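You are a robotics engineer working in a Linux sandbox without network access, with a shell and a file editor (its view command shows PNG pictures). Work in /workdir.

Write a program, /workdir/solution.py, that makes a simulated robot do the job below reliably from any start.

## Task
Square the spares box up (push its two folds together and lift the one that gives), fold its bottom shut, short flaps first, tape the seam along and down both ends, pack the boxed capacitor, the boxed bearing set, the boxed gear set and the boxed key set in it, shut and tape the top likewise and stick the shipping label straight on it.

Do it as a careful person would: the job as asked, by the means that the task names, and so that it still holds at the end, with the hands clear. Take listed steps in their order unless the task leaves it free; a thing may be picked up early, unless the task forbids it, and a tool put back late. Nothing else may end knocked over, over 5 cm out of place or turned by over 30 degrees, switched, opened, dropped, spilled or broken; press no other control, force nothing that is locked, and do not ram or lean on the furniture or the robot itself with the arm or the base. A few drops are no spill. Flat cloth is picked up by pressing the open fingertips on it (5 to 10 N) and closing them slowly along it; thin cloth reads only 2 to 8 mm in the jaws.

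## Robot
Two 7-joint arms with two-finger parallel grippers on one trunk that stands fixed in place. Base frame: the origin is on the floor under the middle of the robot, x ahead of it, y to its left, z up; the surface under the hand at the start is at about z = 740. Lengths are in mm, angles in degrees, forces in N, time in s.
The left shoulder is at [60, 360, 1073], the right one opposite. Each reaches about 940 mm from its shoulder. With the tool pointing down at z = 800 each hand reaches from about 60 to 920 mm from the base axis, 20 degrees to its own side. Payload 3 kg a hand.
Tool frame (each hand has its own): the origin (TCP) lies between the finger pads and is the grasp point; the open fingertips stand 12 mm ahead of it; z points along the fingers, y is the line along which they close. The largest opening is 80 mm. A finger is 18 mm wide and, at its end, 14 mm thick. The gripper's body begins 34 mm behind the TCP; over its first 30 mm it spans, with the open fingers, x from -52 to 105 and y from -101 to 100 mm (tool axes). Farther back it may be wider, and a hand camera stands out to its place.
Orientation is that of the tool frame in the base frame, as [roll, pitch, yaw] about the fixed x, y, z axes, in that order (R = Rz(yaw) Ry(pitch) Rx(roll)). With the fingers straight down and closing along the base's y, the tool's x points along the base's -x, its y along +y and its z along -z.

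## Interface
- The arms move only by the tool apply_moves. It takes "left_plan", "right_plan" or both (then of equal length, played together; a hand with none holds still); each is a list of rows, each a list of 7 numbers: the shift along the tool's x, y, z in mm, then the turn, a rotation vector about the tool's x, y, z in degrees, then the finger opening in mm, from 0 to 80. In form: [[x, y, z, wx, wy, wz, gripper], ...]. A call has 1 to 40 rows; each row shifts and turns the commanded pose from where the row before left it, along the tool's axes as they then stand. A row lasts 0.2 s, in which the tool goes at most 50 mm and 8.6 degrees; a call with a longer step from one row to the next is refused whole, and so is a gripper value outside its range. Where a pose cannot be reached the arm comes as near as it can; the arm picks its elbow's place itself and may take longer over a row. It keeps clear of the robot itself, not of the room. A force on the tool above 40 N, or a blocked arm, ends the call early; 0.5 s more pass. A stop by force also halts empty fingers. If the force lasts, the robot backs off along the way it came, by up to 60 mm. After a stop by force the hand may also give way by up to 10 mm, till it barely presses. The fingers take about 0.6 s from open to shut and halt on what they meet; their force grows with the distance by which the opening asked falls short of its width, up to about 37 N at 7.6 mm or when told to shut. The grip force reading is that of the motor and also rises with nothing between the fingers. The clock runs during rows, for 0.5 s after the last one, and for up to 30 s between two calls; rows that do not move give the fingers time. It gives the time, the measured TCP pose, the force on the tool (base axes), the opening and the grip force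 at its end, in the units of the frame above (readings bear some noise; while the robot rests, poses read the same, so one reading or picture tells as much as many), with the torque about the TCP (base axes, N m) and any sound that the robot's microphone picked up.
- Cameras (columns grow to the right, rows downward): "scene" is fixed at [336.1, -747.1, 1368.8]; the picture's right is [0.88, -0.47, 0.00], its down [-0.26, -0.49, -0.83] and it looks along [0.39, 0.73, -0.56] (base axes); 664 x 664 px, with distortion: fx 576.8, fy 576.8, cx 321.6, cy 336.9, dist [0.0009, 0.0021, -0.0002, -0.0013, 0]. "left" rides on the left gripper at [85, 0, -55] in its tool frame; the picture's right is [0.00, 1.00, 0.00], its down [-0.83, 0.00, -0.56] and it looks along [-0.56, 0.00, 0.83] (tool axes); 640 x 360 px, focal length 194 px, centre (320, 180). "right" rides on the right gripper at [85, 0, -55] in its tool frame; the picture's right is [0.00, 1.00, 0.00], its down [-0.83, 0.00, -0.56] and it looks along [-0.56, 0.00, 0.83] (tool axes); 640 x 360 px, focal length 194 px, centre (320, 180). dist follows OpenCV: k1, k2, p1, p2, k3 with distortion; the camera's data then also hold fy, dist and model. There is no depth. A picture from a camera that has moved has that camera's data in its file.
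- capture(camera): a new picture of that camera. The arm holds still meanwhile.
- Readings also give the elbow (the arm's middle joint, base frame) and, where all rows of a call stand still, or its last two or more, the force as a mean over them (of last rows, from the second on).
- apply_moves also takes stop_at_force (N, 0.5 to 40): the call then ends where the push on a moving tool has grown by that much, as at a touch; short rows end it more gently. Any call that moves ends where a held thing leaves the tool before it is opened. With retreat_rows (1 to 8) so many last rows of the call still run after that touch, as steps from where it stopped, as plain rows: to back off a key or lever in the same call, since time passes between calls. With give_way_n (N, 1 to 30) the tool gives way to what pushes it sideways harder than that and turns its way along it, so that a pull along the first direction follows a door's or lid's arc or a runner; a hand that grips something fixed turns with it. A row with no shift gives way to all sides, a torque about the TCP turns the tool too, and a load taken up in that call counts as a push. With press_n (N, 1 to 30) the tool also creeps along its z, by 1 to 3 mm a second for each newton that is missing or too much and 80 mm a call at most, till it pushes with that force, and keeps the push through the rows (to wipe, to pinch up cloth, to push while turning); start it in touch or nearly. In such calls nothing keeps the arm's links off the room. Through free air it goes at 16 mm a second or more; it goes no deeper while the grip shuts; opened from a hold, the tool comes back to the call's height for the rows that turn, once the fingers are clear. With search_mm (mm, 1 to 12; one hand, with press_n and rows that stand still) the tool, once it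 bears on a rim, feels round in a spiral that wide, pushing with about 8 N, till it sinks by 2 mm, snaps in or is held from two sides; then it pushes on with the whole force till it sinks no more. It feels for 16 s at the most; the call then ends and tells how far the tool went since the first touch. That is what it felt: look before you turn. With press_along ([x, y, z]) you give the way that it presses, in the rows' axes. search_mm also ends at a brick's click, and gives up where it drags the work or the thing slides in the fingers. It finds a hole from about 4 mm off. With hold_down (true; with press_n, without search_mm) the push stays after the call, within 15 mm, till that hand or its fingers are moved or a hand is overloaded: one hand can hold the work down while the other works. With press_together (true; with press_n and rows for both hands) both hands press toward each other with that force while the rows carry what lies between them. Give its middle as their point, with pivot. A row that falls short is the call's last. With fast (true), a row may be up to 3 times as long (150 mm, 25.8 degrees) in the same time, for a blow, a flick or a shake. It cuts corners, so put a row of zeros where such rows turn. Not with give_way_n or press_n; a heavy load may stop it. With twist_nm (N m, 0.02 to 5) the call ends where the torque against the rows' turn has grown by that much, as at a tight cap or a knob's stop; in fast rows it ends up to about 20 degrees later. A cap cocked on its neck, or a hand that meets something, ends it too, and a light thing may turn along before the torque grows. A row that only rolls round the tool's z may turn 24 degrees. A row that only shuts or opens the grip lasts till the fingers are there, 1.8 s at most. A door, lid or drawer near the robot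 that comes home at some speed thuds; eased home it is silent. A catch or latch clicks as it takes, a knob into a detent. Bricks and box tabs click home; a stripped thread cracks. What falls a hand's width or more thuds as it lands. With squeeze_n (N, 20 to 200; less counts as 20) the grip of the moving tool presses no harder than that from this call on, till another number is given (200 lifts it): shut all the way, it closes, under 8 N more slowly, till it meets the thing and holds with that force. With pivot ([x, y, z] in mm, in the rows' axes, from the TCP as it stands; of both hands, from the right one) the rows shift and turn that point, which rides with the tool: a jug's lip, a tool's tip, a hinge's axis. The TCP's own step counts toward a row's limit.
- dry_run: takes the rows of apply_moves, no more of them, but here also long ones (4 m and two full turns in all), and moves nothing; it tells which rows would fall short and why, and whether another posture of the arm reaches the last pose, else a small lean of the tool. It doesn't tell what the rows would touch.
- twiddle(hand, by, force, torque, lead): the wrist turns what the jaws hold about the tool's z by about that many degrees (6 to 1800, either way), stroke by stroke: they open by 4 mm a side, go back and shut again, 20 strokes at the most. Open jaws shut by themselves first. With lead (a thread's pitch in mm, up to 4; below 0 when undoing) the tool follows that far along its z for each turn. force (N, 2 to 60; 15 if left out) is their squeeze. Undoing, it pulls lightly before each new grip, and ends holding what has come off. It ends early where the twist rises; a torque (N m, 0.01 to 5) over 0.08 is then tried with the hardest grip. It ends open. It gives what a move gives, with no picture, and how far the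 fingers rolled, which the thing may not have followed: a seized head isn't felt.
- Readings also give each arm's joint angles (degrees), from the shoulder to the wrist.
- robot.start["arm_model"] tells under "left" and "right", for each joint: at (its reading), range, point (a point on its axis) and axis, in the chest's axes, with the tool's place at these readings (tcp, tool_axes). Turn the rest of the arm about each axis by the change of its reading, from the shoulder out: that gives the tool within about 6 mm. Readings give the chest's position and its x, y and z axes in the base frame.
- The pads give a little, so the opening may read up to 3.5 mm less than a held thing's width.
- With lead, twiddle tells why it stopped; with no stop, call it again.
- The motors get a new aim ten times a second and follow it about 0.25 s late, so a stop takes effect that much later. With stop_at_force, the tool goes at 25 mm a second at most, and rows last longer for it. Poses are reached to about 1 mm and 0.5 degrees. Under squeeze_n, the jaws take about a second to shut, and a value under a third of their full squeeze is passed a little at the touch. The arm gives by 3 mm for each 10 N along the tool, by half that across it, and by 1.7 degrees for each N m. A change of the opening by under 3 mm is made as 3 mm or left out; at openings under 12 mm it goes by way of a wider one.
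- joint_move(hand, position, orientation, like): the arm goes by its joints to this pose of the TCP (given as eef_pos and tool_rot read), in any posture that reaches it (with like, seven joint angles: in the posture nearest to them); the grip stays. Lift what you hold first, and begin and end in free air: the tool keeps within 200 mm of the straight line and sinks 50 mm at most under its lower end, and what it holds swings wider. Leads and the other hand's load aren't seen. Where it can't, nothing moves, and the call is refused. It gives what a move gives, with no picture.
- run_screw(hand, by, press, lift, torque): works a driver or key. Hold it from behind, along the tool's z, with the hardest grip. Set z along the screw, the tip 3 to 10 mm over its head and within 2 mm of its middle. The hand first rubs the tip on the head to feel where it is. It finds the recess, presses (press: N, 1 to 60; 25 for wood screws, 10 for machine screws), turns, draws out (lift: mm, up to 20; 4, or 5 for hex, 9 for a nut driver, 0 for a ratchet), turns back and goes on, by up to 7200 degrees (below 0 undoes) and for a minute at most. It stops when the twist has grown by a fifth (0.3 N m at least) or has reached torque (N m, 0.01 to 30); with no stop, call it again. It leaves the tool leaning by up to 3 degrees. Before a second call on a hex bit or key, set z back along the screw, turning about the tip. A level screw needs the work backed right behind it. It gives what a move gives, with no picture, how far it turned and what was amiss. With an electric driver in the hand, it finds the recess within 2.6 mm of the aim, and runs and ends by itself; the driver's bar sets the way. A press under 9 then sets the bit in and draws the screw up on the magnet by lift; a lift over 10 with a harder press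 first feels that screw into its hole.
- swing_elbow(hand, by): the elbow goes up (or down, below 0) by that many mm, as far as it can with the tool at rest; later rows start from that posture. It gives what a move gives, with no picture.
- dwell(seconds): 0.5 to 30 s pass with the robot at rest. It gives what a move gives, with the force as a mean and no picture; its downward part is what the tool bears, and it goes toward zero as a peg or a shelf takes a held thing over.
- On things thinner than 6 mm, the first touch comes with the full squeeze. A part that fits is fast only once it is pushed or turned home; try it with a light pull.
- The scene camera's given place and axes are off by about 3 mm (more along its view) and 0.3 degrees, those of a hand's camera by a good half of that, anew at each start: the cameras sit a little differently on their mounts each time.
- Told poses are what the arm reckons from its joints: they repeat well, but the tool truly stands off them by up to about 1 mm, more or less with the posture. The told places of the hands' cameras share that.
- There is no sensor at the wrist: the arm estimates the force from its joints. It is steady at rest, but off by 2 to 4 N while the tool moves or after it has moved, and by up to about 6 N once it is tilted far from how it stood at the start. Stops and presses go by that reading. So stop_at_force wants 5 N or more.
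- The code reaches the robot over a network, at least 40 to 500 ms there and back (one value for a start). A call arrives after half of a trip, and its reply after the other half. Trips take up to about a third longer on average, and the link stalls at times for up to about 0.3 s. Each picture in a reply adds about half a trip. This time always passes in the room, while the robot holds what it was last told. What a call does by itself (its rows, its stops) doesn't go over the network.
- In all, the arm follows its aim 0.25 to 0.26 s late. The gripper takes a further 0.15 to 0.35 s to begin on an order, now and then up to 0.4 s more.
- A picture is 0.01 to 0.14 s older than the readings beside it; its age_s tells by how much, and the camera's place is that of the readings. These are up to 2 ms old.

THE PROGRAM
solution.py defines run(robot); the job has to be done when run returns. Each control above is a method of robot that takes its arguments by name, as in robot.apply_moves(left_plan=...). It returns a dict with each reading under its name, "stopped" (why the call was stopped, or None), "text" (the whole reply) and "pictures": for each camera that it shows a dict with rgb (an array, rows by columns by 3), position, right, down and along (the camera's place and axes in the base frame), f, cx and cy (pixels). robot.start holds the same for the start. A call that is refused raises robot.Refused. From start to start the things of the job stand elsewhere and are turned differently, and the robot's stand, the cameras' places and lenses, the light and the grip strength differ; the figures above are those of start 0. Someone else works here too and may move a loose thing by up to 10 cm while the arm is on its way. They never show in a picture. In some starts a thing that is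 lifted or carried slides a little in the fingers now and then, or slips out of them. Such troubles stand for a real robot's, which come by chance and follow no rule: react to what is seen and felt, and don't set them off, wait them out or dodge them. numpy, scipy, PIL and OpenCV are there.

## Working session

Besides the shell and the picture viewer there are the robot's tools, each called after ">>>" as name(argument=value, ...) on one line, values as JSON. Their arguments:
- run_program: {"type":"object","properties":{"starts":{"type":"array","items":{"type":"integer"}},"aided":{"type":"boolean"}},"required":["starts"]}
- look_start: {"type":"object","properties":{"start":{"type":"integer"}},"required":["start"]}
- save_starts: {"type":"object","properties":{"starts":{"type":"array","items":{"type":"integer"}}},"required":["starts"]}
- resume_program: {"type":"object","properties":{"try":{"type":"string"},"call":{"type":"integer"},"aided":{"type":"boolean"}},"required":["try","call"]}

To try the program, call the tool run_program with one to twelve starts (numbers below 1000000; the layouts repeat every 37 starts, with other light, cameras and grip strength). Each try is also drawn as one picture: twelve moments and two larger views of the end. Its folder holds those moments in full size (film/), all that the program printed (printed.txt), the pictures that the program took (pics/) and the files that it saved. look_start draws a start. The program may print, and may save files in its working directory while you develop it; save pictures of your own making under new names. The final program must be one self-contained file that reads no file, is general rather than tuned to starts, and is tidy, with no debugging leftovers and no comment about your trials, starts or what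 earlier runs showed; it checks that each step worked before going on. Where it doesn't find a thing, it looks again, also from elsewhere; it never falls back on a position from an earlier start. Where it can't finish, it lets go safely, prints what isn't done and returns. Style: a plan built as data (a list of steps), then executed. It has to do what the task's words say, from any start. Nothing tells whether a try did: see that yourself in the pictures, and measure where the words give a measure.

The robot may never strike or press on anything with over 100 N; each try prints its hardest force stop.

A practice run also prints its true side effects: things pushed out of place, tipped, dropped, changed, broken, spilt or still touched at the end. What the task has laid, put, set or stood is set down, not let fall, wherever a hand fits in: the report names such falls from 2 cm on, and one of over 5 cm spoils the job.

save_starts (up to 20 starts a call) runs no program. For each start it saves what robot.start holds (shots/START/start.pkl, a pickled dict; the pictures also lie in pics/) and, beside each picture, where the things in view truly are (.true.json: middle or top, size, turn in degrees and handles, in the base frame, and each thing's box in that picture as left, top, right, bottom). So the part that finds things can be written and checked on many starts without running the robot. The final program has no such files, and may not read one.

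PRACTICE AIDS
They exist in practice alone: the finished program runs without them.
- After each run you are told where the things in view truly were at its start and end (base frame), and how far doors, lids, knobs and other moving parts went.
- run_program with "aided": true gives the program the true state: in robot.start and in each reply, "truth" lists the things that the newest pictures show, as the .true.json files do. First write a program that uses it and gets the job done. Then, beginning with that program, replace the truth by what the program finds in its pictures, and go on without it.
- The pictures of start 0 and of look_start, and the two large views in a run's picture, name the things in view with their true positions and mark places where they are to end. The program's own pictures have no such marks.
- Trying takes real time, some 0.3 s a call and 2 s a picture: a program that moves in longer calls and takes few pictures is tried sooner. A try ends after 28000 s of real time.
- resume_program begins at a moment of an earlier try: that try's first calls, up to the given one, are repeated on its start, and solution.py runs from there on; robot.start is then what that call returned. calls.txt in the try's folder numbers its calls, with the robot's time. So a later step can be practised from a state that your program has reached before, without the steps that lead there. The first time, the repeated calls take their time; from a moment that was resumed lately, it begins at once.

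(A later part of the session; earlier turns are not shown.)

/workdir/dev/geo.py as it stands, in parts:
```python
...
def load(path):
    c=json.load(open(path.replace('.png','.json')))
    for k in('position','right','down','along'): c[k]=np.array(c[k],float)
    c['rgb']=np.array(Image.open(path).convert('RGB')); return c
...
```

```bash
cd /workdir && cat runs/091_start176/steps.txt; awk '/^== 8/,/^== 9/' runs/091_start176/log.txt | grep -v "^      fit" | cut -c1-260 | head -150
```

```text
0@0 find the thing t4 
1@3 push the box o t62 e[-0.6 3.2 0.6] [52 -1 -7 -1]/52.5 [0 0 0 0]
2@28 stand it botto t91 e[-0.  0.9 -0.5] [74 0 1 -2]/74.9 [0 0 0 0]
3@41 square it t112 e[-0.5 0.6 -0.2] [91 -1 1 -1]/92.2 [-2 -1 0 0]
4@51 fold the short t147 e[ 0.3 1.3 -0.1] [88 64 1 2]/89.0 [69 68 0 0]
5@61 turn the box l t166 e[ 0.7 -0.3 -1. ] [92 64 3 -2]/91.2 [69 68 0 0]
6@71 fold the first t188 e[ 0.4 0.5 -1. ] [92 85 46 0]/91.3 [85 88 43 1]
7@81 fold the secon t216 e[ 0.1 1.2 -0.9] [91 85 51 48]/90.1 [87 87 52 48]
8@94 tape the botto t695 e[-0.1 1. -1. ] [91 90 73 80]/90.0 [90 90 90 90]
9@336 put the tape g t695 e[-0.1 1. -1. ] [91 90 73 80]/90.0 [90 90 90 90]
10@336 turn it over t726 e[ 0.3 -0.  0. ] [90 0 0 0]/90.0 [0 0 1 1]
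11@348 open it wide t761 e[-0.9 -0.8 -0.4] [ 91  0 -16 -35]/90.0 [0 0 -32 -32]
12@363 pack the capac t824 e[-0.9 -1.1 -0.5] [ 91  0 -17 -35]/90.0 [0 0 -32 -32]
13@388 pack the beari t878 e[-1.3 0.4 -0.5] [ 91 -1 -15 -34]/90.0 [0 0 -32 -32]
14@411 pack the gear  t937 e[-0.6 -0.6 -0.7] [ 91 -1 -17 -35]/90.0 [0 0 -32 -32]
15@435 pack the key s t988 e[-0.1 -0.5 -0.8] [ 91 -1 -16 -35]/90.0 [0 -1 -32 -32]
16@456 turn the box c t1030 e[ 0.8 -0.1 -0.5] [ 89  1 -12 -9]/90.0 [0 -1 -13 -12]
17@478 fold the short t1067 e[-0.  0.6 -0.3] [ 89 65 -12 -9]/90.0 [69 68 -13 -12]
18@488 turn the box l t1089 e[-0.2 -0.3 -0.2] [ 90 65 -2 -13]/90.0 [69 68 -12 -11]
19@498 fold the first t1111 e[ 0.3 1.6 -0.6] [ 91 86 44 -11]/89.9 [86 86 43 -11]
20@508 fold the secon t1137 e[-0.8 0.9 0.4] [91 84 57 51]/89.9 [87 87 52 48]
21@519 tape the top t1311 e[ 0.4 1.5 -0.6] [91 90 81 77]/90.0 [90 90 90 90]
22@601 put the tape g t1311 e[ 0.4 1.5 -0.6] [91 90 81 77]/90.0 [90 90 90 90]
23@601 peel the label t1334 e[ 0.4 1.5 -0.6] [91 90 81 77]/90.0 [90 -99 90 90]
24@615 stick the labe t1383 e[ 0.2 1.3 -0.6] [91 90 83 78]/89.9 [90 90 90 90]
== 8 tape the bottom
95 t220.1 apply_moves cross:777<travel:799<shut_flaps:1682 | l [ 560.4  -53.4 1039.7] F[ 1.  -0.8  0.2] w79.9 | r [ 469.3 -439.9 1100.5] F[-0.7 -0.3  1. ] w79.7
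96 t222.6 apply_moves shut_flaps:1683<tape_seam:1743<outcome:2064 | l [558.9 -52.9 959.8] F[ 1.2 -1.7  1.3] w77.2 | r [ 469.7 -439.5 1100.4] F[-1.2 -0.4  0.7] w79.7
97 t223.9 apply_moves shut_flaps:1684<tape_seam:1743<outcome:2064 | l [559.3 -53.1 948.2] F[-0.2 -0.8  6.4] w60.1 | r [ 469.6 -439.4 1100.5] F[-1.2 -0.4  0.7] w79.7
98 t225.7 apply_moves shut_flaps:1685<tape_seam:1743<outcome:2064 | l [559.4 -53.8 934.1] F[-0.2 -1.3 10.7] w59.0 | r [ 469.5 -439.5 1100.5] F[-1.1 -0.4  0.6] w79.7
99 t230.1 apply_moves cross:777<travel:799<peer:818 | l [559.6 -53.4 933.1] F[ 0.  -0.9  9.9] w59.2 | r [ 768.5 -478.8  897.7] F[-1.3 -1.2  2.5] w79.7
100 t230.1 capture look:692<peer:819<see:962 right
101 t231.9 apply_moves take_gun:1482<tape_seam:1744<outcome:2064 | l [559.6 -53.4 933.1] F[-0.4 -0.5 10.4] w59.2 | r [ 742.2 -486.8  823.5] F[-0.2 -1.   3.3] w55.8
102 t235.2 apply_moves take:905<take_gun:1483<tape_seam:1744 | l [559.6 -53.4 933.1] F[ 0.1 -1.  10.2] w59.2 | r [ 749.9 -484.4  768.4] F[-1.   0.   1.6] w55.8
103 t236.8 apply_moves grip:744<take:907<take_gun:1483 | l [559.6 -53.4 933.1] F[ 0.3 -1.4  9.6] w59.2 | r [ 750.1 -484.2  768.7] F[0.1 0.9 3.3] w22.0
104 t236.8 capture look:692<handle_pixels:1489<bring_gun:1690 right
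105 t240.0 apply_moves bring_gun:1691<tape_seam:1747<outcome:2064 | l [559.6 -53.4 933. ] F[ 0.  -0.7  9.3] w59.2 | r [ 750.1 -484.   918.2] F[-2.  -0.5 -2.9] w22.0
106 t247.1 apply_moves bring_gun:1692<tape_seam:1747<outcome:2064 | l [559.6 -53.4 932.9] F[-0.4 -1.8  9.3] w59.4 | r [ 809.1  -96.2 1141.2] F[-0.4 -3.1 -2.2] w22.0
107 t247.1 capture look:692<handle_pixels:1489<bring_gun:1693 right
108 t249.6 apply_moves roll:1642<bring_gun:1696<tape_seam:1747 | l [559.6 -53.3 932.9] F[-0.6 -0.3  9.5] w59.4 | r [ 825.1  -98.8 1055. ] F[ 0.6 -2.1 -4.2] w22.0
109 t251.2 apply_moves roll:1642<hover:1649<far_end:1699 | l [559.6 -53.3 932.9] F[-0.3 -1.   9.5] w59.4 | r [ 817.7  -97.4 1038.5] F[ 1.4 -2.2 -4.1] w22.0
110 t252.8 apply_moves roll:1642<lay:1663<far_end:1700 | l [559.6 -53.3 932.9] F[-0.2 -0.7  9.5] w59.4 | r [ 808.4  -96.1 1038. ] F[-0.1 -1.8 -4.1] w22.0
111 t254.3 apply_moves roll:1642<lay:1663<far_end:1700 | l [559.6 -53.4 932.9] F[-0.2 -0.6  9.6] w59.4 | r [ 805.   -95.4 1038. ] F[ 1.9 -3.5 -4.4] w22.0
112 t255.7 apply_moves roll:1642<lay:1663<far_end:1700 | l [559.6 -53.4 932.9] F[-0.6 -0.5  9.5] w59.4 | r [ 801.7  -95.4 1038.6] F[ 4.3 -2.7 -3.7] w22.1
113 t257.2 apply_moves roll:1642<lay:1663<far_end:1700 | l [559.6 -53.4 932.8] F[-0.5 -0.6  9.6] w59.4 | r [ 798.9  -94.9 1038.5] F[ 4.2 -2.3 -3.9] w22.3
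114 t258.6 apply_moves roll:1642<lay:1663<far_end:1700 | l [559.5 -53.4 932.8] F[-0.7 -0.6  9.4] w59.4 | r [ 796.7  -94.7 1038.3] F[ 4.7 -2.6 -4.2] w22.5
115 t260.1 apply_moves roll:1642<lay:1663<far_end:1700 | l [559.5 -53.4 932.7] F[-1.1 -0.4  9.4] w59.4 | r [ 795.1  -94.3 1038.9] F[ 5.  -2.9 -4.5] w22.7
      >> heard: rip
116 t261.5 apply_moves roll:1642<lay:1663<far_end:1700 | l [559.4 -53.4 932.7] F[-1.  -0.6  9.4] w59.4 | r [ 793.8  -94.2 1038.8] F[ 5.5 -2.6 -4.1] w22.7
117 t263.4 apply_moves roll:1642<lay:1663<far_end:1700 | l [559.4 -53.5 932.7] F[-1.  -0.6  9.4] w59.4 | r [ 792.2  -93.7 1050.7] F[ 5.  -2.  -4.7] w22.9
      >> heard: rip
118 t264.8 apply_moves roll:1642<lay:1663<far_end:1700 | l [559.3 -53.8 932.7] F[-1.7  0.4 10.3] w59.4 | r [ 790.8  -93.5 1051.4] F[ 5.7 -2.5 -5.6] w23.0
119 t266.6 apply_moves roll:1642<lay:1663<far_end:1700 | l [559.3 -53.9 932.6] F[-1.5  0.2 10.1] w59.4 | r [ 789.7  -93.2 1063.4] F[ 4.2 -3.2 -4.3] w23.2
120 t268.1 apply_moves roll:1642<lay:1663<far_end:1700 | l [559.1 -54.3 932.9] F[-1.6  0.2  9.9] w59.4 | r [ 787.5  -93.2 1063.4] F[ 5.1 -3.  -4.1] w23.4
121 t269.9 apply_moves roll:1642<lay:1663<far_end:1700 | l [559.  -54.3 932.9] F[-1.5  0.2  9.9] w59.4 | r [ 785.6  -92.3 1075. ] F[ 5.1 -2.9 -3. ] w23.6
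      >> heard: rip
122 t271.4 apply_moves roll:1642<lay:1663<far_end:1700 | l [559.  -54.3 932.9] F[-1.5  0.2  9.8] w59.4 | r [ 784.4  -92.1 1075.5] F[ 5.5 -2.7 -3.2] w23.8
123 t272.8 apply_moves roll:1642<lay:1663<far_end:1700 | l [559.  -54.3 932.9] F[-1.5  0.   9.9] w59.4 | r [ 783.3  -92.  1075.3] F[ 5.5 -2.2 -3. ] w23.9
124 t274.2 apply_moves roll:1642<lay:1663<far_end:1700 | l [559.  -54.3 932.9] F[-1.9  0.1  9.8] w59.4 | r [ 782.1  -91.8 1076.2] F[ 5.9 -1.9 -3.2] w23.9
125 t275.7 apply_moves withdraw:1732<tape_seam:1749<outcome:2064 | l [559.  -54.4 932.7] F[-0.9 -0.3  9.4] w59.6 | r [ 780.5  -90.8 1157.9] F[ 1.3 -2.8 -4.2] w22.0
      >> heard: rip
126 t279.1 apply_moves withdraw:1733<tape_seam:1749<outcome:2064 | l [ 656.   139.3 1049.8] F[ 0.5 -0.9 -3.3] w70.4 | r [ 780.9  -90.8 1158. ] F[ 1.  -2.7 -3. ] w22.0
127 t283.2 apply_moves withdraw:1734<tape_seam:1749<outcome:2064 | l [ 656.1  139.9 1049.2] F[ 1.1 -0.8 -2.8] w70.4 | r [ 628.5 -368.5 1060.4] F[ 0.6 -2.9 -2.5] w22.0
      >> heard: snap
128 t284.4 apply_moves grip:744<get_clear:2041<outcome:2069 | l [ 656.   139.7 1049.1] F[ 1.1 -0.9 -2.9] w70.4 | r [ 629.9 -368.5 1059.2] F[ 0.6 -3.1 -3. ] w22.0
129 t285.4 apply_moves get_clear:2045<outcome:2069<attempt:2075 | l [ 658.4  155.8 1074.9] F[ 1.1 -0.7 -2.6] w70.4 | r [ 629.8 -368.5 1059.3] F[ 0.5 -2.6 -3.4] w22.0
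130 t288.2 joint_move swing:766<travel:798<carry_back:927 | l [ 658.4  155.7 1074.6] F[ 1.2 -0.2 -1.8] w70.4 | r [ 750.2 -554.5 1139.9] F[-0.8 -1.1 -3.3] w22.0
131 t289.7 apply_moves cross:777<travel:799<carry_back:927 | l [ 658.4  156.  1074.6] F[ 1.3 -0.6 -1.8] w70.4 | r [ 750.3 -484.3 1140.4] F[-1.3 -0.7 -3.2] w22.0
132 t291.9 apply_moves put_back:919<carry_back:928<get_clear:2049 | l [ 658.6  155.6 1074.4] F[ 1.  -0.7 -1.5] w70.4 | r [ 749.6 -485.2  917.3] F[-0.9  0.1 -3.1] w22.0
133 t293.9 apply_moves put_back:920<carry_back:928<get_clear:2049 | l [ 658.3  155.7 1074.6] F[ 1.  -0.1 -1.2] w70.4 | r [ 749.3 -484.5  792.3] F[-1.  -0.5 -2.2] w22.0
134 t296.4 apply_moves put_back:921<carry_back:928<get_clear:2049 | l [ 658.4  155.6 1074.5] F[ 1.  -0.4 -1.2] w70.4 | r [ 749.5 -484.8  771.5] F[-0.8 -0.9 -0.7] w22.0 STOP stopped in row 9 (right hand): the force on the tool changed by as much as was asked; t
      >> stopped in row 9 (right hand): the force on the tool changed by as much as was asked; the commanded pose now lies on the row's line, as far along as the tool got
135 t298.0 apply_moves grip:744<release:913<put_back:922 | l [ 658.3  155.7 1074.5] F[ 0.9 -0.3 -1.2] w70.4 | r [ 749.6 -484.8  771.5] F[-0.5 -0.7  1.2] w52.0
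136 t299.5 apply_moves put_back:923<carry_back:928<get_clear:2049 | l [ 658.5  155.6 1074.4] F[ 1.3 -0.4 -1.5] w70.4 | r [ 750.  -484.9  837. ] F[-1.9 -0.6 -0.1] w52.0
137 t303.4 apply_moves cross:777<travel:799<peer:818 | l [ 595.    60.9 1110.8] F[ 0.3  0.1 -1.3] w79.9 | r [ 597.8 -188.6 1110.1] F[-0.1 -0.2  0.7] w79.9
138 t303.4 capture look:692<peer:819<views_of:937 left
139 t303.4 capture look:692<peer:819<views_of:937 right
140 t306.8 apply_moves cross:777<travel:799<park:813 | l [ 595.1   60.8 1110.4] F[-0.3  0.6 -1.1] w79.9 | r [ 470.3 -440.1 1101.8] F[ 0.1 -0.5  0.8] w79.9
141 t310.1 apply_moves cross:777<travel:799<peer:818 | l [ 477.6  -24.7 1033.2] F[ 1.5 -0.6 -1.2] w79.9 | r [ 469.4 -439.7 1101.7] F[-1.1 -1.2  2.3] w79.9
142 t310.1 capture look:692<peer:819<is_taped:1762 left
143 t313.9 apply_moves cross:777<travel:799<peer:818 | l [ 468.8  191.  1149.4] F[ 1.4 -0.5 -1.2] w79.9 | r [ 470.  -289.7 1149.6] F[-0.9 -0.7  0.8] w79.9
144 t313.9 capture look:692<peer:819<views_from:933 left
145 t313.9 capture look:692<peer:819<views_from:933 right
146 t318.0 apply_moves cross:777<travel:799<peer:818 | l [ 530.2 -213.7 1090.4] F[-0.2 -0.3 -1.9] w79.9 | r [ 655.6 -620.5 1089.4] F[-0.2 -0.9  0.8] w79.9
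147 t318.0 capture look:692<peer:819<views_of:937 left
148 t318.0 capture look:692<peer:819<views_of:937 right
149 t322.8 apply_moves cross:777<travel:799<park:813 | l [ 467.6  339.2 1097.9] F[ 0.1 -0.1 -2.4] w79.9 | r [ 655.8 -619.6 1088.6] F[-0.6 -0.9  1. ] w79.9
150 t325.8 apply_moves cross:777<travel:799<peer:818 | l [ 595.8   61.6 1111.2] F[ 0.5 -0.1 -1.8] w79.9 | r [ 594.9 -188.5 1109.6] F[-2.  -1.1  1.6] w79.9
151 t325.8 capture look:692<peer:819<views_of:937 left
152 t325.8 capture look:692<peer:819<views_of:937 right
153 t329.9 apply_moves cross:777<travel:799<shut_flaps:1682 | l [ 559.4  -53.5 1040.2] F[ 0.9 -1.  -0.1] w79.9 | r [ 470.  -440.9 1100.9] F[-1.8 -0.8  2. ] w79.9
154 t331.7 apply_moves shut_flaps:1683<tape_seam:1743<outcome:2064 | l [558.  -53.6 958.1] F[ 2.4 -1.   0. ] w79.9 | r [ 469.9 -440.6 1101. ] F[-2.1 -0.5  1.6] w79.9
155 t333.0 apply_moves shut_flaps:1684<tape_seam:1743<outcome:2064 | l [558.9 -54.3 945.1] F[ 1.3 -1.   0.4] w59.9 | r [ 469.9 -440.7 1101. ] F[-2.1 -0.4  1.8] w79.9
156 t335.0 apply_moves shut_flaps:1685<tape_seam:1743<outcome:2064 | l [559.  -54.1 932.5] F[-1.4 -0.1 10.1] w60.1 | r [ 469.8 -440.7 1101. ] F[-2.2 -0.5  1.7] w79.9
157 t338.8 apply_moves cross:777<travel:799<peer:818 | l [559.1 -54.4 932.5] F[-0.1 -1.4  8.7] w60.1 | r [ 772.  -477.1  895.8] F[-1.6 -0.6  0.7] w79.9
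158 t338.8 capture look:692<peer:819<see:962 right
159 t340.6 apply_moves take_gun:1482<tape_seam:1744<outcome:2064 | l [559.1 -54.4 932.5] F[-1.5 -0.7 10.3] w60.1 | r [ 744.7 -487.1  823.5] F[-2.9 -1.5  0.8] w56.0
160 t343.9 apply_moves take:905<take_gun:1483<tape_seam:1744 | l [559.1 -54.4 932.5] F[-1.  -1.1  9.9] w60.1 | r [ 752.9 -485.3  768.1] F[-0.4 -0.9  1.2] w56.0
161 t345.7 apply_moves grip:744<take:907<take_gun:1483 | l [559.1 -54.4 932.5] F[-1.  -0.6  9.6] w60.1 | r [ 753.1 -485.   768.5] F[-1.  -0.8  2. ] w22.0
162 t345.7 capture look:692<handle_pixels:1489<bring_gun:1690 right
163 t348.6 apply_moves bring_gun:1691<tape_seam:1747<outcome:2064 | l [559.1 -54.5 932.5] F[-1.2 -0.5  9.7] w60.1 | r [ 753.2 -484.5  918.2] F[-2.   1.6 -3.8] w22.0
164 t355.7 apply_moves bring_gun:1692<tape_seam:1747<outcome:2064 | l [559.1 -54.5 932.5] F[-1.2 -1.1  9.7] w60.1 | r [ 808.   -96.3 1139.9] F[-0.3 -3.2 -4.8] w22.0
165 t355.7 capture look:692<handle_pixels:1489<bring_gun:1693 right
166 t358.1 apply_moves roll:1642<bring_gun:1696<tape_seam:1747 | l [559.2 -54.5 932.5] F[-1.8 -0.4 10.3] w60.1 | r [ 823.1  -98.3 1053.5] F[ 1.1 -2.9 -3.6] w22.0
167 t359.8 apply_moves roll:1642<hover:1649<far_end:1699 | l [559.2 -54.5 932.5] F[-1.1 -0.9  9.7] w60.1 | r [ 816.4  -97.7 1037.1] F[ 1.  -2.5 -3.2] w22.0
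168 t361.4 apply_moves roll:1642<lay:1663<far_end:1700 | l [559.2 -54.5 932.5] F[-1.2 -0.9  9.7] w60.1 | r [ 806.1  -96.  1037.6] F[ 1.1 -2.3 -3.8] w22.0
169 t362.8 apply_moves roll:1642<lay:1663<far_end:1700 | l [559.2 -54.5 932.5] F[-1.3 -0.7  9.9] w60.1 | r [ 803.6  -95.  1037.6] F[ 3.1 -2.5 -2.8] w22.0
170 t364.3 apply_moves roll:1642<lay:1663<far_end:1700 | l [559.2 -54.5 932.5] F[-1.1 -0.4  9.7] w60.1 | r [ 800.1  -94.9 1038.1] F[ 3.1 -4.1 -2.4] w22.1
171 t365.7 apply_moves roll:1642<lay:1663<far_end:1700 | l [559.1 -54.5 932.5] F[-1.2 -0.7  9.8] w60.1 | r [ 797.5  -94.6 1037.8] F[ 3.1 -3.4 -2.5] w22.3
172 t367.1 apply_moves roll:1642<lay:1663<far_end:1700 | l [559.1 -54.5 932.5] F[-1.1 -0.6  9.8] w60.1 | r [ 794.6  -93.6 1038.7] F[ 3.6 -3.7 -2. ] w22.7
173 t368.6 apply_moves roll:1642<lay:1663<far_end:1700 | l [559.1 -54.5 932.5] F[-1.3 -0.6  9.8] w60.1 | r [ 791.9  -93.4 1037.7] F[ 4.3 -3.6 -3. ] w23.0
174 t370.0 apply_moves roll:1642<lay:1663<far_end:1700 | l [559.1 -54.5 932.5] F[-1.5 -0.6  9.9] w60.1 | r [ 790.1  -93.2 1038.1] F[ 4.6 -3.7 -3.2] w23.2
      >> heard: rip
175 t371.9 apply_moves roll:1642<lay:1663<far_end:1700 | l [559.1 -54.5 932.5] F[-1.2 -0.6 10. ] w60.1 | r [ 788.9  -93.2 1050.2] F[ 2.8 -2.2 -3.8] w23.4
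      >> heard: rip
176 t373.3 apply_moves roll:1642<lay:1663<far_end:1700 | l [559.1 -54.5 932.5] F[-1.6 -0.3  9.9] w60.1 | r [ 785.2  -92.5 1050.1] F[ 3.8 -1.9 -4.5] w23.8
      >> heard: rip
177 t375.3 apply_moves roll:1642<lay:1663<far_end:1700 | l [559.1 -54.5 932.5] F[-1.5 -0.5 10. ] w60.1 | r [ 782.8  -92.4 1062.3] F[ 3.7 -2.  -4.5] w24.1
178 t376.8 apply_moves withdraw:1732<tape_seam:1749<outcome:2064 | l [559.1 -54.5 932.4] F[-1.5 -0.1  9.8] w60.1 | r [ 781.7  -91.1 1157.2] F[-0.9 -1.6 -3.8] w22.0
      >> heard: snap
179 t380.2 apply_moves withdraw:1733<tape_seam:1749<outcome:2064 | l [ 654.7  139.4 1049.3] F[ 0.2 -0.2 -2.8] w70.0 | r [ 782.   -90.8 1157.4] F[ 0.7 -2.4 -3.8] w22.0
180 t384.2 apply_moves withdraw:1734<tape_seam:1749<outcome:2064 | l [ 655.2  140.1 1048.5] F[ 2.4  0.6 -1.9] w70.0 | r [ 627.7 -368.1 1061.2] F[ 0.8 -1.9 -3.2] w22.0
181 t385.5 apply_moves grip:744<get_clear:2041<outcome:2069 | l [ 655.1  140.  1048.6] F[ 2.1  0.4 -1.8] w70.0 | r [ 627.7 -368.4 1061.2] F[ 0.5 -2.5 -3.5] w22.0
182 t386.5 apply_moves get_clear:2045<outcome:2069<attempt:2075 | l [ 657.2  155.4 1073.7] F[ 2.  -0.7 -2.4] w70.0 | r [ 627.8 -368.5 1061.2] F[ 0.7 -2.1 -3.7] w22.0
183 t390.1 apply_moves cross:777<travel:799<carry_back:927 | l [ 657.7  155.5 1074.4] F[ 1.3 -0.6 -2.4] w70.0 | r [ 755.3 -483.3 1140.7] F[-1.6 -1.2 -1.7] w22.0
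184 t392.4 apply_moves put_back:919<carry_back:928<get_clear:2049 | l [ 657.5  155.5 1074.4] F[ 1.1 -0.6 -2.3] w70.0 | r [ 751.5 -486.7  918.4] F[-1.2 -0.7 -1.2] w22.0
185 t394.4 apply_moves put_back:920<carry_back:928<get_clear:2049 | l [ 657.6  155.6 1074.3] F[ 1.1 -0.5 -2.3] w70.0 | r [ 750.4 -487.3  793.6] F[-0.6 -1.2  0. ] w22.0
186 t397.2 apply_moves put_back:921<carry_back:928<get_clear:2049 | l [ 657.7  155.4 1074.3] F[ 1.1 -1.  -2. ] w70.0 | r [ 751.5 -487.6  770.9] F[-3.1 -0.5 -2.6] w22.0 STOP stopped in row 10 (right hand): the force on the tool changed by as much as was asked; 
      >> stopped in row 10 (right hand): the force on the tool changed by as much as was asked; the commanded pose now lies on the row's line, as far along as the tool got
187 t398.8 apply_moves grip:744<release:913<put_back:922 | l [ 657.6  155.5 1074.3] F[ 1.3 -1.1 -2. ] w70.0 | r [ 750.  -487.4  771.2] F[-1.9 -1.  -0.2] w52.0
188 t400.3 apply_moves put_back:923<carry_back:928<get_clear:2049 | l [ 657.8  155.4 1074.2] F[ 1.2 -0.8 -1.9] w70.0 | r [ 752.  -485.2  837.8] F[-0.7  0.5  0.2] w52.0
189 t404.1 apply_moves cross:777<travel:799<peer:818 | l [ 593.7   61.2 1110. ] F[ 1.2  0.7 -1.5] w79.9 | r [ 594.3 -187.4 1109.9] F[-1.5  0.1  1.7] w79.9
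190 t404.1 capture look:692<peer:819<views_of:937 left
191 t404.1 capture look:692<peer:819<views_of:937 right
192 t407.8 apply_moves cross:777<travel:799<park:813 | l [ 593.7   60.7 1110. ] F[ 1.   0.2 -1.5] w79.9 | r [ 469.6 -440.4 1100.8] F[-0.2 -0.8  2.2] w79.9
193 t411.0 apply_moves cross:777<travel:799<peer:818 | l [ 477.6  -25.2 1034.1] F[-0.2  0.4 -2.1] w79.9 | r [ 470.  -440.  1100.7] F[-0.5 -0.7  1.5] w79.9
194 t411.0 capture look:692<peer:819<is_taped:1762 left
195 t414.7 apply_moves cross:777<travel:799<peer:818 | l [ 468.   191.  1148.2] F[ 1.4 -0.2 -1.8] w79.9 | r [ 470.8 -290.  1149.5] F[-0.9  0.1  1.9] w79.9
196 t414.7 capture look:692<peer:819<views_from:933 left
197 t414.7 capture look:692<peer:819<views_from:933 right
198 t418.7 apply_moves cross:777<travel:799<peer:818 | l [ 531.3 -214.4 1092.5] F[ 1.7 -0.8 -1.6] w79.9 | r [ 656.8 -622.6 1090.5] F[-0.6 -1.1  1.9] w79.9
199 t418.7 capture look:692<peer:819<views_of:937 left
200 t418.7 capture look:692<peer:819<views_of:937 right
201 t423.5 apply_moves cross:777<travel:799<park:813 | l [ 465.9  340.8 1097.6] F[ 1.  -0.4 -1.1] w79.9 | r [ 656.8 -622.2 1090.5] F[-0.6 -0.7  0.6] w79.9
202 t426.5 apply_moves cross:777<travel:799<peer:818 | l [ 596.3   61.3 1110.8] F[ 1.1  0.5 -1.3] w79.9 | r [ 596.  -188.6 1107.8] F[-0.7 -1.1  0.3] w79.9
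203 t426.5 capture look:692<peer:819<views_of:937 left
204 t426.5 capture look:692<peer:819<views_of:937 right
205 t430.5 apply_moves cross:777<travel:799<shut_flaps:1682 | l [ 558.4  -54.1 1041.5] F[ 1.9 -0.1 -0.8] w79.9 | r [ 468.3 -441.1 1101.8] F[0.7 0.  1.1] w79.9
206 t432.4 apply_moves shut_flaps:1683<tape_seam:1743<outcome:2064 | l [558.5 -53.2 957.9] F[ 1.4 -0.2 -0.4] w79.9 | r [ 468.5 -440.6 1101.8] F[0.5 0.  1.1] w79.9
207 t433.6 apply_moves shut_flaps:1684<tape_seam:1743<outcome:2064 | l [558.5 -53.2 944.6] F[ 1.9 -0.1 -0.1] w59.9 | r [ 468.6 -440.6 1101.7] F[ 0.6 -0.1  1.1] w79.9
208 t435.4 apply_moves shut_flaps:1685<tape_seam:1743<outcome:2064 | l [558.4 -54.6 932.6] F[0.6 1.  9.9] w60.1 | r [ 468.4 -440.6 1101.8] F[ 0.6 -0.1  1.1] w79.9
209 t439.1 apply_moves cross:777<travel:799<peer:818 | l [558.4 -54.9 932.6] F[0.  0.2 9.6] w60.1 | r [ 775.4 -478.   897.2] F[-0.7 -0.5  2.4] w79.9
210 t439.1 capture look:692<peer:819<see:962 right
211 t440.9 apply_moves take_gun:1482<tape_seam:1744<outcome:2064 | l [558.4 -54.9 932.6] F[0.5 0.8 9.6] w60.1 | r [ 746.4 -491.4  822.7] F[-1.3  0.3  2. ] w56.0
212 t444.1 apply_moves take:905<take_gun:1483<tape_seam:1744 | l [558.4 -54.9 932.6] F[0.3 0.3 9.7] w60.1 | r [ 755.2 -488.2  768.2] F[-0.8 -0.9  0. ] w56.0
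213 t445.8 apply_moves grip:744<take:907<take_gun:1483 | l [558.4 -54.9 932.6] F[0.3 0.5 9.4] w60.1 | r [ 754.9 -488.4  767.9] F[-0.4 -0.1  0.5] w22.0
214 t445.8 capture look:692<handle_pixels:1489<bring_gun:1690 right
215 t448.8 apply_moves bring_gun:1691<tape_seam:1747<outcome:2064 | l [558.4 -54.9 932.6] F[0.9 0.6 9.2] w60.1 | r [ 755.3 -487.5  917.6] F[ 1.  -0.1 -2.2] w22.0
216 t455.9 apply_moves bring_gun:1692<tape_seam:1747<outcome:2064 | l [558.5 -54.6 932.6] F[-0.8  0.5 10.5] w60.1 | r [ 807.3  -97.1 1139.1] F[ 2.4 -3.6 -4.7] w22.0
217 t455.9 capture look:692<handle_pixels:1489<bring_gun:1693 right
218 t458.3 apply_moves roll:1642<bring_gun:1696<tape_seam:1747 | l [558.6 -54.5 932.6] F[-0.2  0.4  9.4] w60.1 | r [ 822.9 -100.3 1052.2] F[ 0.7 -2.7 -4.6] w22.0
219 t459.9 apply_moves roll:1642<hover:1649<far_end:1699 | l [558.6 -54.5 932.6] F[-0.3  0.2  9.6] w60.1 | r [ 815.4  -99.3 1036.4] F[-0.6 -2.1 -3.1] w22.0
220 t461.6 apply_moves roll:1642<lay:1663<far_end:1700 | l [558.6 -54.5 932.6] F[-0.2  0.4  9.9] w60.1 | r [ 805.8  -97.2 1036.2] F[ 1.6 -1.9 -2.2] w22.0
221 t463.0 apply_moves roll:1642<lay:1663<far_end:1700 | l [558.6 -54.5 932.6] F[-0.6  0.5 10.1] w60.1 | r [ 803.1  -96.5 1036.5] F[ 3.2 -1.5 -2.9] w22.0
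222 t464.5 apply_moves roll:1642<lay:1663<far_end:1700 | l [558.6 -54.5 932.6] F[-0.5  0.3 10.1] w60.1 | r [ 801.8  -97.  1036. ] F[ 4.5 -1.3 -3.8] w22.0
223 t465.9 apply_moves roll:1642<lay:1663<far_end:1700 | l [558.6 -54.5 932.6] F[-0.7  0.4 10. ] w60.1 | r [ 801.1  -97.1 1036.2] F[ 5.  -1.6 -4. ] w22.1
224 t467.4 apply_moves roll:1642<lay:1663<far_end:1700 | l [558.6 -54.5 932.6] F[-0.7  0.5 10.2] w60.1 | r [ 799.4  -96.6 1036.2] F[ 6.4 -2.  -4. ] w22.1
225 t468.8 apply_moves roll:1642<lay:1663<far_end:1700 | l [558.6 -54.5 932.6] F[-0.6  0.2 10. ] w60.1 | r [ 799.4  -96.6 1036.2] F[ 6.5 -1.9 -4.1] w22.1
226 t470.2 apply_moves roll:1642<lay:1663<far_end:1700 | l [558.6 -54.5 932.6] F[-0.6  0.3 10.2] w60.1 | r [ 797.8  -96.7 1036.9] F[ 6.6 -1.5 -3.8] w22.3
227 t472.1 apply_moves roll:1642<lay:1663<far_end:1700 | l [558.6 -54.5 932.6] F[-0.7  0.4 10.1] w60.1 | r [ 795.1  -95.6 1048.4] F[ 5.  -2.2 -3.1] w22.7
228 t473.5 apply_moves roll:1642<lay:1663<far_end:1700 | l [558.6 -54.5 932.6] F[-0.6  0.3 10.1] w60.1 | r [ 791.3  -95.7 1049.2] F[ 5.6 -2.4 -3.2] w23.0
      >> heard: rip
229 t475.4 apply_moves roll:1642<lay:1663<far_end:1700 | l [558.5 -54.5 932.6] F[-0.6  0.3 10.1] w60.1 | r [ 788.6  -94.5 1060.9] F[ 4.6 -3.5 -2.8] w23.2
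230 t476.8 apply_moves roll:1642<lay:1663<far_end:1700 | l [558.5 -54.5 932.6] F[-0.8  0.4 10. ] w60.1 | r [ 785.2  -94.  1061.8] F[ 4.2 -2.6 -4.2] w23.8
231 t478.7 apply_moves roll:1642<lay:1663<far_end:1700 | l [558.5 -54.5 932.6] F[-0.7  0.4 10.1] w60.1 | r [ 781.1  -92.7 1073.9] F[ 5.2 -2.5 -3.1] w24.1
```

```bash
cd /workdir && awk '/^== 8/,/^== 9/' runs/091_start176/log.txt | grep -v "^      fit" | sed -n '150,300p' | sed -E 's/\| l \[[^|]*\|/|/' | cut -c1-170 | grep -v capture | awk '$1>=265 || $1==">>"' | head -90; python3 - <<'EOF'
import pickle,glob
for d in sorted(glob.glob('/workdir/runs/091_*')):
    f=open(d+'/raw.pkl','rb'); L=[]
    try:
        while 1: L.append(pickle.load(f))
    except EOFError: pass
    print(d,[ (n,r['right_gripper_force'],r['right_width']) for n,kw,r in L if 'right_gripper_force' in r and 21<r['right_width']<25][:4], pickle.load(open(d+'/state_8.pkl','rb'))['bench']['weakness'])
EOF
```

```text
      >> heard: rip
      >> heard: rip
      >> heard: snap
      >> stopped in row 10 (right hand): the force on the tool changed by as much as was asked; the commanded pose now lies on the row's line, as far along as the tool go
265 t546.0 apply_moves take_gun:1482<tape_seam:1744<outcome:2064 | r [ 752.2 -492.   824.2] F[-1.2  0.4  1. ] w56.0
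266 t549.3 apply_moves take:905<take_gun:1483<tape_seam:1744 | r [ 760.8 -489.9  768.1] F[-1.3 -0.7  2.7] w56.0
267 t550.9 apply_moves grip:744<take:907<take_gun:1483 | r [ 760.5 -489.7  768.8] F[-0.6 -0.3  3.3] w22.0
269 t553.8 apply_moves bring_gun:1691<tape_seam:1747<outcome:2064 | r [ 761.  -488.9  918.4] F[-1.  -0.7 -2.2] w22.0
270 t560.8 apply_moves bring_gun:1692<tape_seam:1747<outcome:2064 | r [ 808.6  -96.4 1139.9] F[ 0.3 -2.  -4.9] w22.0
272 t563.1 apply_moves roll:1642<bring_gun:1696<tape_seam:1747 | r [ 823.9 -100.2 1053.1] F[-0.4 -0.9 -3.4] w22.0
273 t564.7 apply_moves roll:1642<hover:1649<far_end:1699 | r [ 817.   -98.5 1037.6] F[ 0.3 -2.4 -3.8] w22.0
274 t566.4 apply_moves roll:1642<lay:1663<far_end:1700 | r [ 806.8  -96.8 1037.1] F[ 0.8 -1.6 -3.8] w22.0
275 t567.8 apply_moves roll:1642<lay:1663<far_end:1700 | r [ 803.6  -95.9 1036.9] F[ 1.5 -1.8 -3.6] w22.0
276 t569.2 apply_moves roll:1642<lay:1663<far_end:1700 | r [ 800.8  -95.9 1038.2] F[ 3.  -1.3 -3.1] w22.1
277 t570.7 apply_moves roll:1642<lay:1663<far_end:1700 | r [ 797.9  -95.3 1037.8] F[ 3.5 -1.7 -3.1] w22.3
278 t572.1 apply_moves roll:1642<lay:1663<far_end:1700 | r [ 795.1  -94.6 1037.7] F[ 3.4 -0.8 -3.3] w22.7
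279 t573.6 apply_moves roll:1642<lay:1663<far_end:1700 | r [ 792.6  -93.6 1038.1] F[ 3.1 -0.3 -4.3] w22.9
280 t575.0 apply_moves roll:1642<lay:1663<far_end:1700 | r [ 789.8  -93.3 1038.3] F[ 3.1  0.1 -4. ] w23.0
281 t576.9 apply_moves roll:1642<lay:1663<far_end:1700 | r [ 787.1  -93.7 1050.2] F[ 3.1 -1.4 -3.9] w23.4
      >> heard: rip
282 t578.7 apply_moves roll:1642<lay:1663<far_end:1700 | r [ 785.   -93.1 1061.9] F[ 5.2 -2.4 -4.4] w23.6
283 t580.5 apply_moves roll:1642<lay:1663<far_end:1700 | r [ 784.2  -92.9 1074.7] F[ 4.3 -2.1 -2.6] w23.8
      >> heard: rip
284 t582.0 apply_moves roll:1642<lay:1663<far_end:1700 | r [ 783.2  -93.2 1074.4] F[ 4.8 -2.2 -1.6] w23.8
285 t584.6 apply_moves roll:1642<hover:1649<far_end:1701 | r [ 768.1  -88.8 1101.1] F[ 0.8 -0.9 -2.8] w22.0
286 t586.3 apply_moves roll:1642<lay:1663<seam:1710 | r [ 768.1  -89.3 1095.8] F[ 1.5 -2.4  0.5] w22.0
      >> heard: rip
287 t587.7 apply_moves roll:1642<lay:1663<seam:1710 | r [ 768.   -89.5 1095.4] F[ 2.2 -2.5  4.6] w22.0
288 t589.8 apply_moves roll:1642<lay:1663<seam:1710 | r [ 745.4  -85.8 1095. ] F[ 1.5 -0.5  2.3] w22.0
      >> heard: rip
289 t591.2 apply_moves roll:1642<lay:1663<seam:1710 | r [ 745.   -85.4 1094.8] F[ 2.2 -0.9  4.1] w22.0
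290 t593.4 apply_moves roll:1642<lay:1663<seam:1710 | r [ 720.7  -81.2 1094.4] F[ 2.7 -2.3  4.7] w22.1
      >> heard: rip
291 t598.5 apply_moves seam:1711<tape_seam:1747<outcome:2064 | r [ 720.7  -81.2 1093.8] F[ 1.7 -1.9  3.9] w22.1
292 t600.5 apply_moves seam:1712<tape_seam:1747<outcome:2064 | r [ 720.3  -81.4 1093.9] F[ 1.8 -2.5  3.5] w22.1
293 t602.4 apply_moves roll:1642<lay:1663<seam:1714 | r [ 709.   -79.1 1098.8] F[ 0.8 -2.2  3.7] w22.5
      >> heard: rip
294 t605.2 apply_moves roll:1642<lay:1663<seam:1714 | r [ 668.4  -71.5 1105. ] F[ 0.7 -3.6  7.2] w22.1
      >> heard: rip
295 t608.1 apply_moves roll:1642<lay:1663<seam:1714 | r [ 626.5  -64.3 1106.8] F[ 1.9 -2.7  5.9] w22.0
      >> heard: rip
296 t610.9 apply_moves roll:1642<lay:1663<seam:1714 | r [ 584.   -56.6 1104.5] F[ 2.4 -1.9  2.7] w22.0
      >> heard: rip
297 t613.7 apply_moves roll:1642<lay:1663<seam:1714 | r [ 542.2  -48.7 1099. ] F[ 0.2 -1.9  3.5] w22.0
      >> heard: rip
298 t616.6 apply_moves roll:1642<lay:1663<seam:1714 | r [ 501.8  -41.8 1090.7] F[ 0.5 -1.6  1.9] w22.0
      >> heard: rip
299 t618.0 apply_moves roll:1642<lay:1663<seam:1714 | r [ 501.6  -41.4 1090.5] F[ 0.5 -2.1  3.4] w22.0
300 t620.7 apply_moves roll:1642<lay:1663<seam:1714 | r [ 462.5  -34.4 1078.5] F[ 3.  -1.5  1.2] w22.0
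      >> heard: rip
301 t622.1 apply_moves roll:1642<lay:1663<seam:1714 | r [ 462.8  -34.4 1078. ] F[ 2.6 -0.2  3. ] w22.0
302 t624.8 apply_moves roll:1642<lay:1663<seam:1714 | r [ 424.6  -27.8 1062.9] F[ 0.7 -0.7  1. ] w22.0
      >> heard: rip
303 t626.2 apply_moves roll:1642<lay:1663<seam:1714 | r [ 423.9  -27.7 1062.2] F[ 0.7 -0.5  2.4] w22.1
304 t628.4 apply_moves roll:1642<lay:1663<seam:1714 | r [ 398.8  -23.8 1054.6] F[ 2.9 -1.7  2.1] w22.1
      >> heard: rip
305 t629.9 apply_moves roll:1642<lay:1663<seam:1714 | r [ 398.8  -23.3 1054.2] F[ 1.1 -1.2  3.5] w22.3
306 t632.1 apply_moves roll:1642<near_end:1717<tape_seam:1747 | r [ 367.2  -17.5 1060.3] F[ 2.  -2.1 -4.2] w22.0
307 t637.1 apply_moves roll:1642<hover:1649<near_end:1719 | r [336.4 -12.8 996.8] F[ 1.3 -2.  -2.7] w22.0
308 t638.7 apply_moves roll:1642<lay:1663<near_end:1720 | r [347.3 -14.9 996.7] F[-2.4 -2.  -2.7] w22.1
      >> heard: rip
309 t640.2 apply_moves roll:1642<lay:1663<near_end:1720 | r [348.9 -14.8 996.9] F[-3.1 -1.7 -2.5] w22.3
310 t641.8 apply_moves roll:1642<lay:1663<near_end:1720 | r [350.3 -15.6 985.9] F[-2.3 -0.3 -3.1] w22.5
      >> heard: rip
311 t643.3 apply_moves roll:1642<lay:1663<near_end:1720 | r [350.6 -15.4 986. ] F[-2.9 -0.6 -2.5] w22.7
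312 t644.9 apply_moves roll:1642<lay:1663<near_end:1720 | r [352.  -15.8 975.4] F[-2.8 -1.6 -2.3] w22.9
      >> heard: rip
313 t646.4 apply_moves roll:1642<lay:1663<near_end:1720 | r [353.  -16.1 975.3] F[-4.  -2.1 -1.8] w23.0
314 t648.0 apply_moves roll:1642<lay:1663<near_end:1720 | r [353.7 -16.4 964.5] F[-3.1 -1.2 -3.5] w23.2
315 t649.2 apply_moves roll:1642<cut:1724<tape_seam:1747 | r [344.  -14.3 964.3] F[ 0.4 -1.6 -5.3] w23.2
316 t651.3 apply_moves roll:1642<cut:1726<tape_seam:1747 | r [ 379.   -19.8 1086.5] F[ 1.2 -3.1 -3.9] w22.5
317 t652.5 apply_moves withdraw:1732<tape_seam:1749<outcome:2064 | r [ 379.7  -19.  1147.6] F[ 1.  -1.6 -3.2] w22.3
      >> heard: snap
318 t654.9 apply_moves withdraw:1733<tape_seam:1749<outcome:2064 | r [ 380.1  -19.3 1147.6] F[ 0.3 -1.  -2.2] w22.3
319 t658.2 apply_moves withdraw:1734<tape_seam:1749<outcome:2064 | r [ 627.6 -368.8 1060.5] F[ 1.1 -1.1 -3. ] w22.3
320 t662.1 apply_moves put_back:919<tape_seam:1750<outcome:2064 | r [ 762.5 -488.3  919.8] F[-0.9 -0.3 -2.2] w22.1
321 t664.2 apply_moves put_back:920<tape_seam:1750<outcome:2064 | r [ 762.5 -488.3  793.9] F[-1.5 -0.7  0.6] w22.0
322 t667.0 apply_moves put_back:921<tape_seam:1750<outcome:2064 | r [ 762.8 -489.   772. ] F[ 0.2 -2.1  1.4] w22.0 STOP stopped in row 10 (right hand): the force on the t
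      >> stopped in row 10 (right hand): the force on the tool changed by as much as was asked; the commanded pose now lies on the row's line, as far along as the tool go
323 t668.6 apply_moves grip:744<release:913<put_back:922 | r [ 762.  -489.2  772.1] F[ 0.1 -1.2  2.7] w52.0
324 t670.0 apply_moves put_back:923<tape_seam:1750<outcome:2064 | r [ 759.7 -489.5  837.3] F[0.2 0.6 0.5] w52.0
325 t671.7 apply_moves rise:761<travel:797<peer:818 | r [ 761.2 -488.4 1060.3] F[-0.2 -0.1  0.4] w52.0
326 t676.4 joint_move swing:766<travel:798<peer:818 | r [ 594.  -258.9 1110.2] F[-1.8 -0.5  1.9] w52.0
327 t678.4 apply_moves cross:777<travel:799<peer:818 | r [ 594.4 -189.2 1110.5] F[-1.2 -0.4  2. ] w79.9
330 t681.9 apply_moves cross:777<travel:799<park:813 | r [ 468.9 -439.9 1099.6] F[-0.6  0.2  2.3] w79.9
331 t685.1 apply_moves cross:777<travel:799<peer:818 | r [ 469.2 -439.9 1099.4] F[-0.9  0.2  2.4] w79.9
333 t688.4 apply_moves cross:777<travel:799<park:813 | r [ 469.  -439.9 1099.4] F[-0.2 -0.8  2.6] w79.9
334 t691.7 apply_moves cross:777<travel:799<peer:818 | r [ 761.9 -103.8 1033.8] F[ 0.2 -0.1  1.7] w79.9
336 t694.9 apply_moves cross:777<travel:799<park:813 | r [ 469.6 -440.5 1099.5] F[-1.3 -0.6  1.8] w79.9
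== 9 put the tape gun back
/workdir/runs/091_start173 [(108, 20.9, 22.0), (110, 20.3, 22.0), (111, 21.4, 22.0), (113, 21.1, 22.0)] 1.0
/workdir/runs/091_start176 [(103, 20.2, 22.0), (105, 20.5, 22.0), (106, 20.2, 22.0), (108, 20.3, 22.0)] 1.0
/workdir/runs/091_start177 [(108, 27.2, 22.0), (110, 27.0, 22.0), (111, 27.7, 22.0), (113, 26.7, 22.0)] 0.1000000000000002
```

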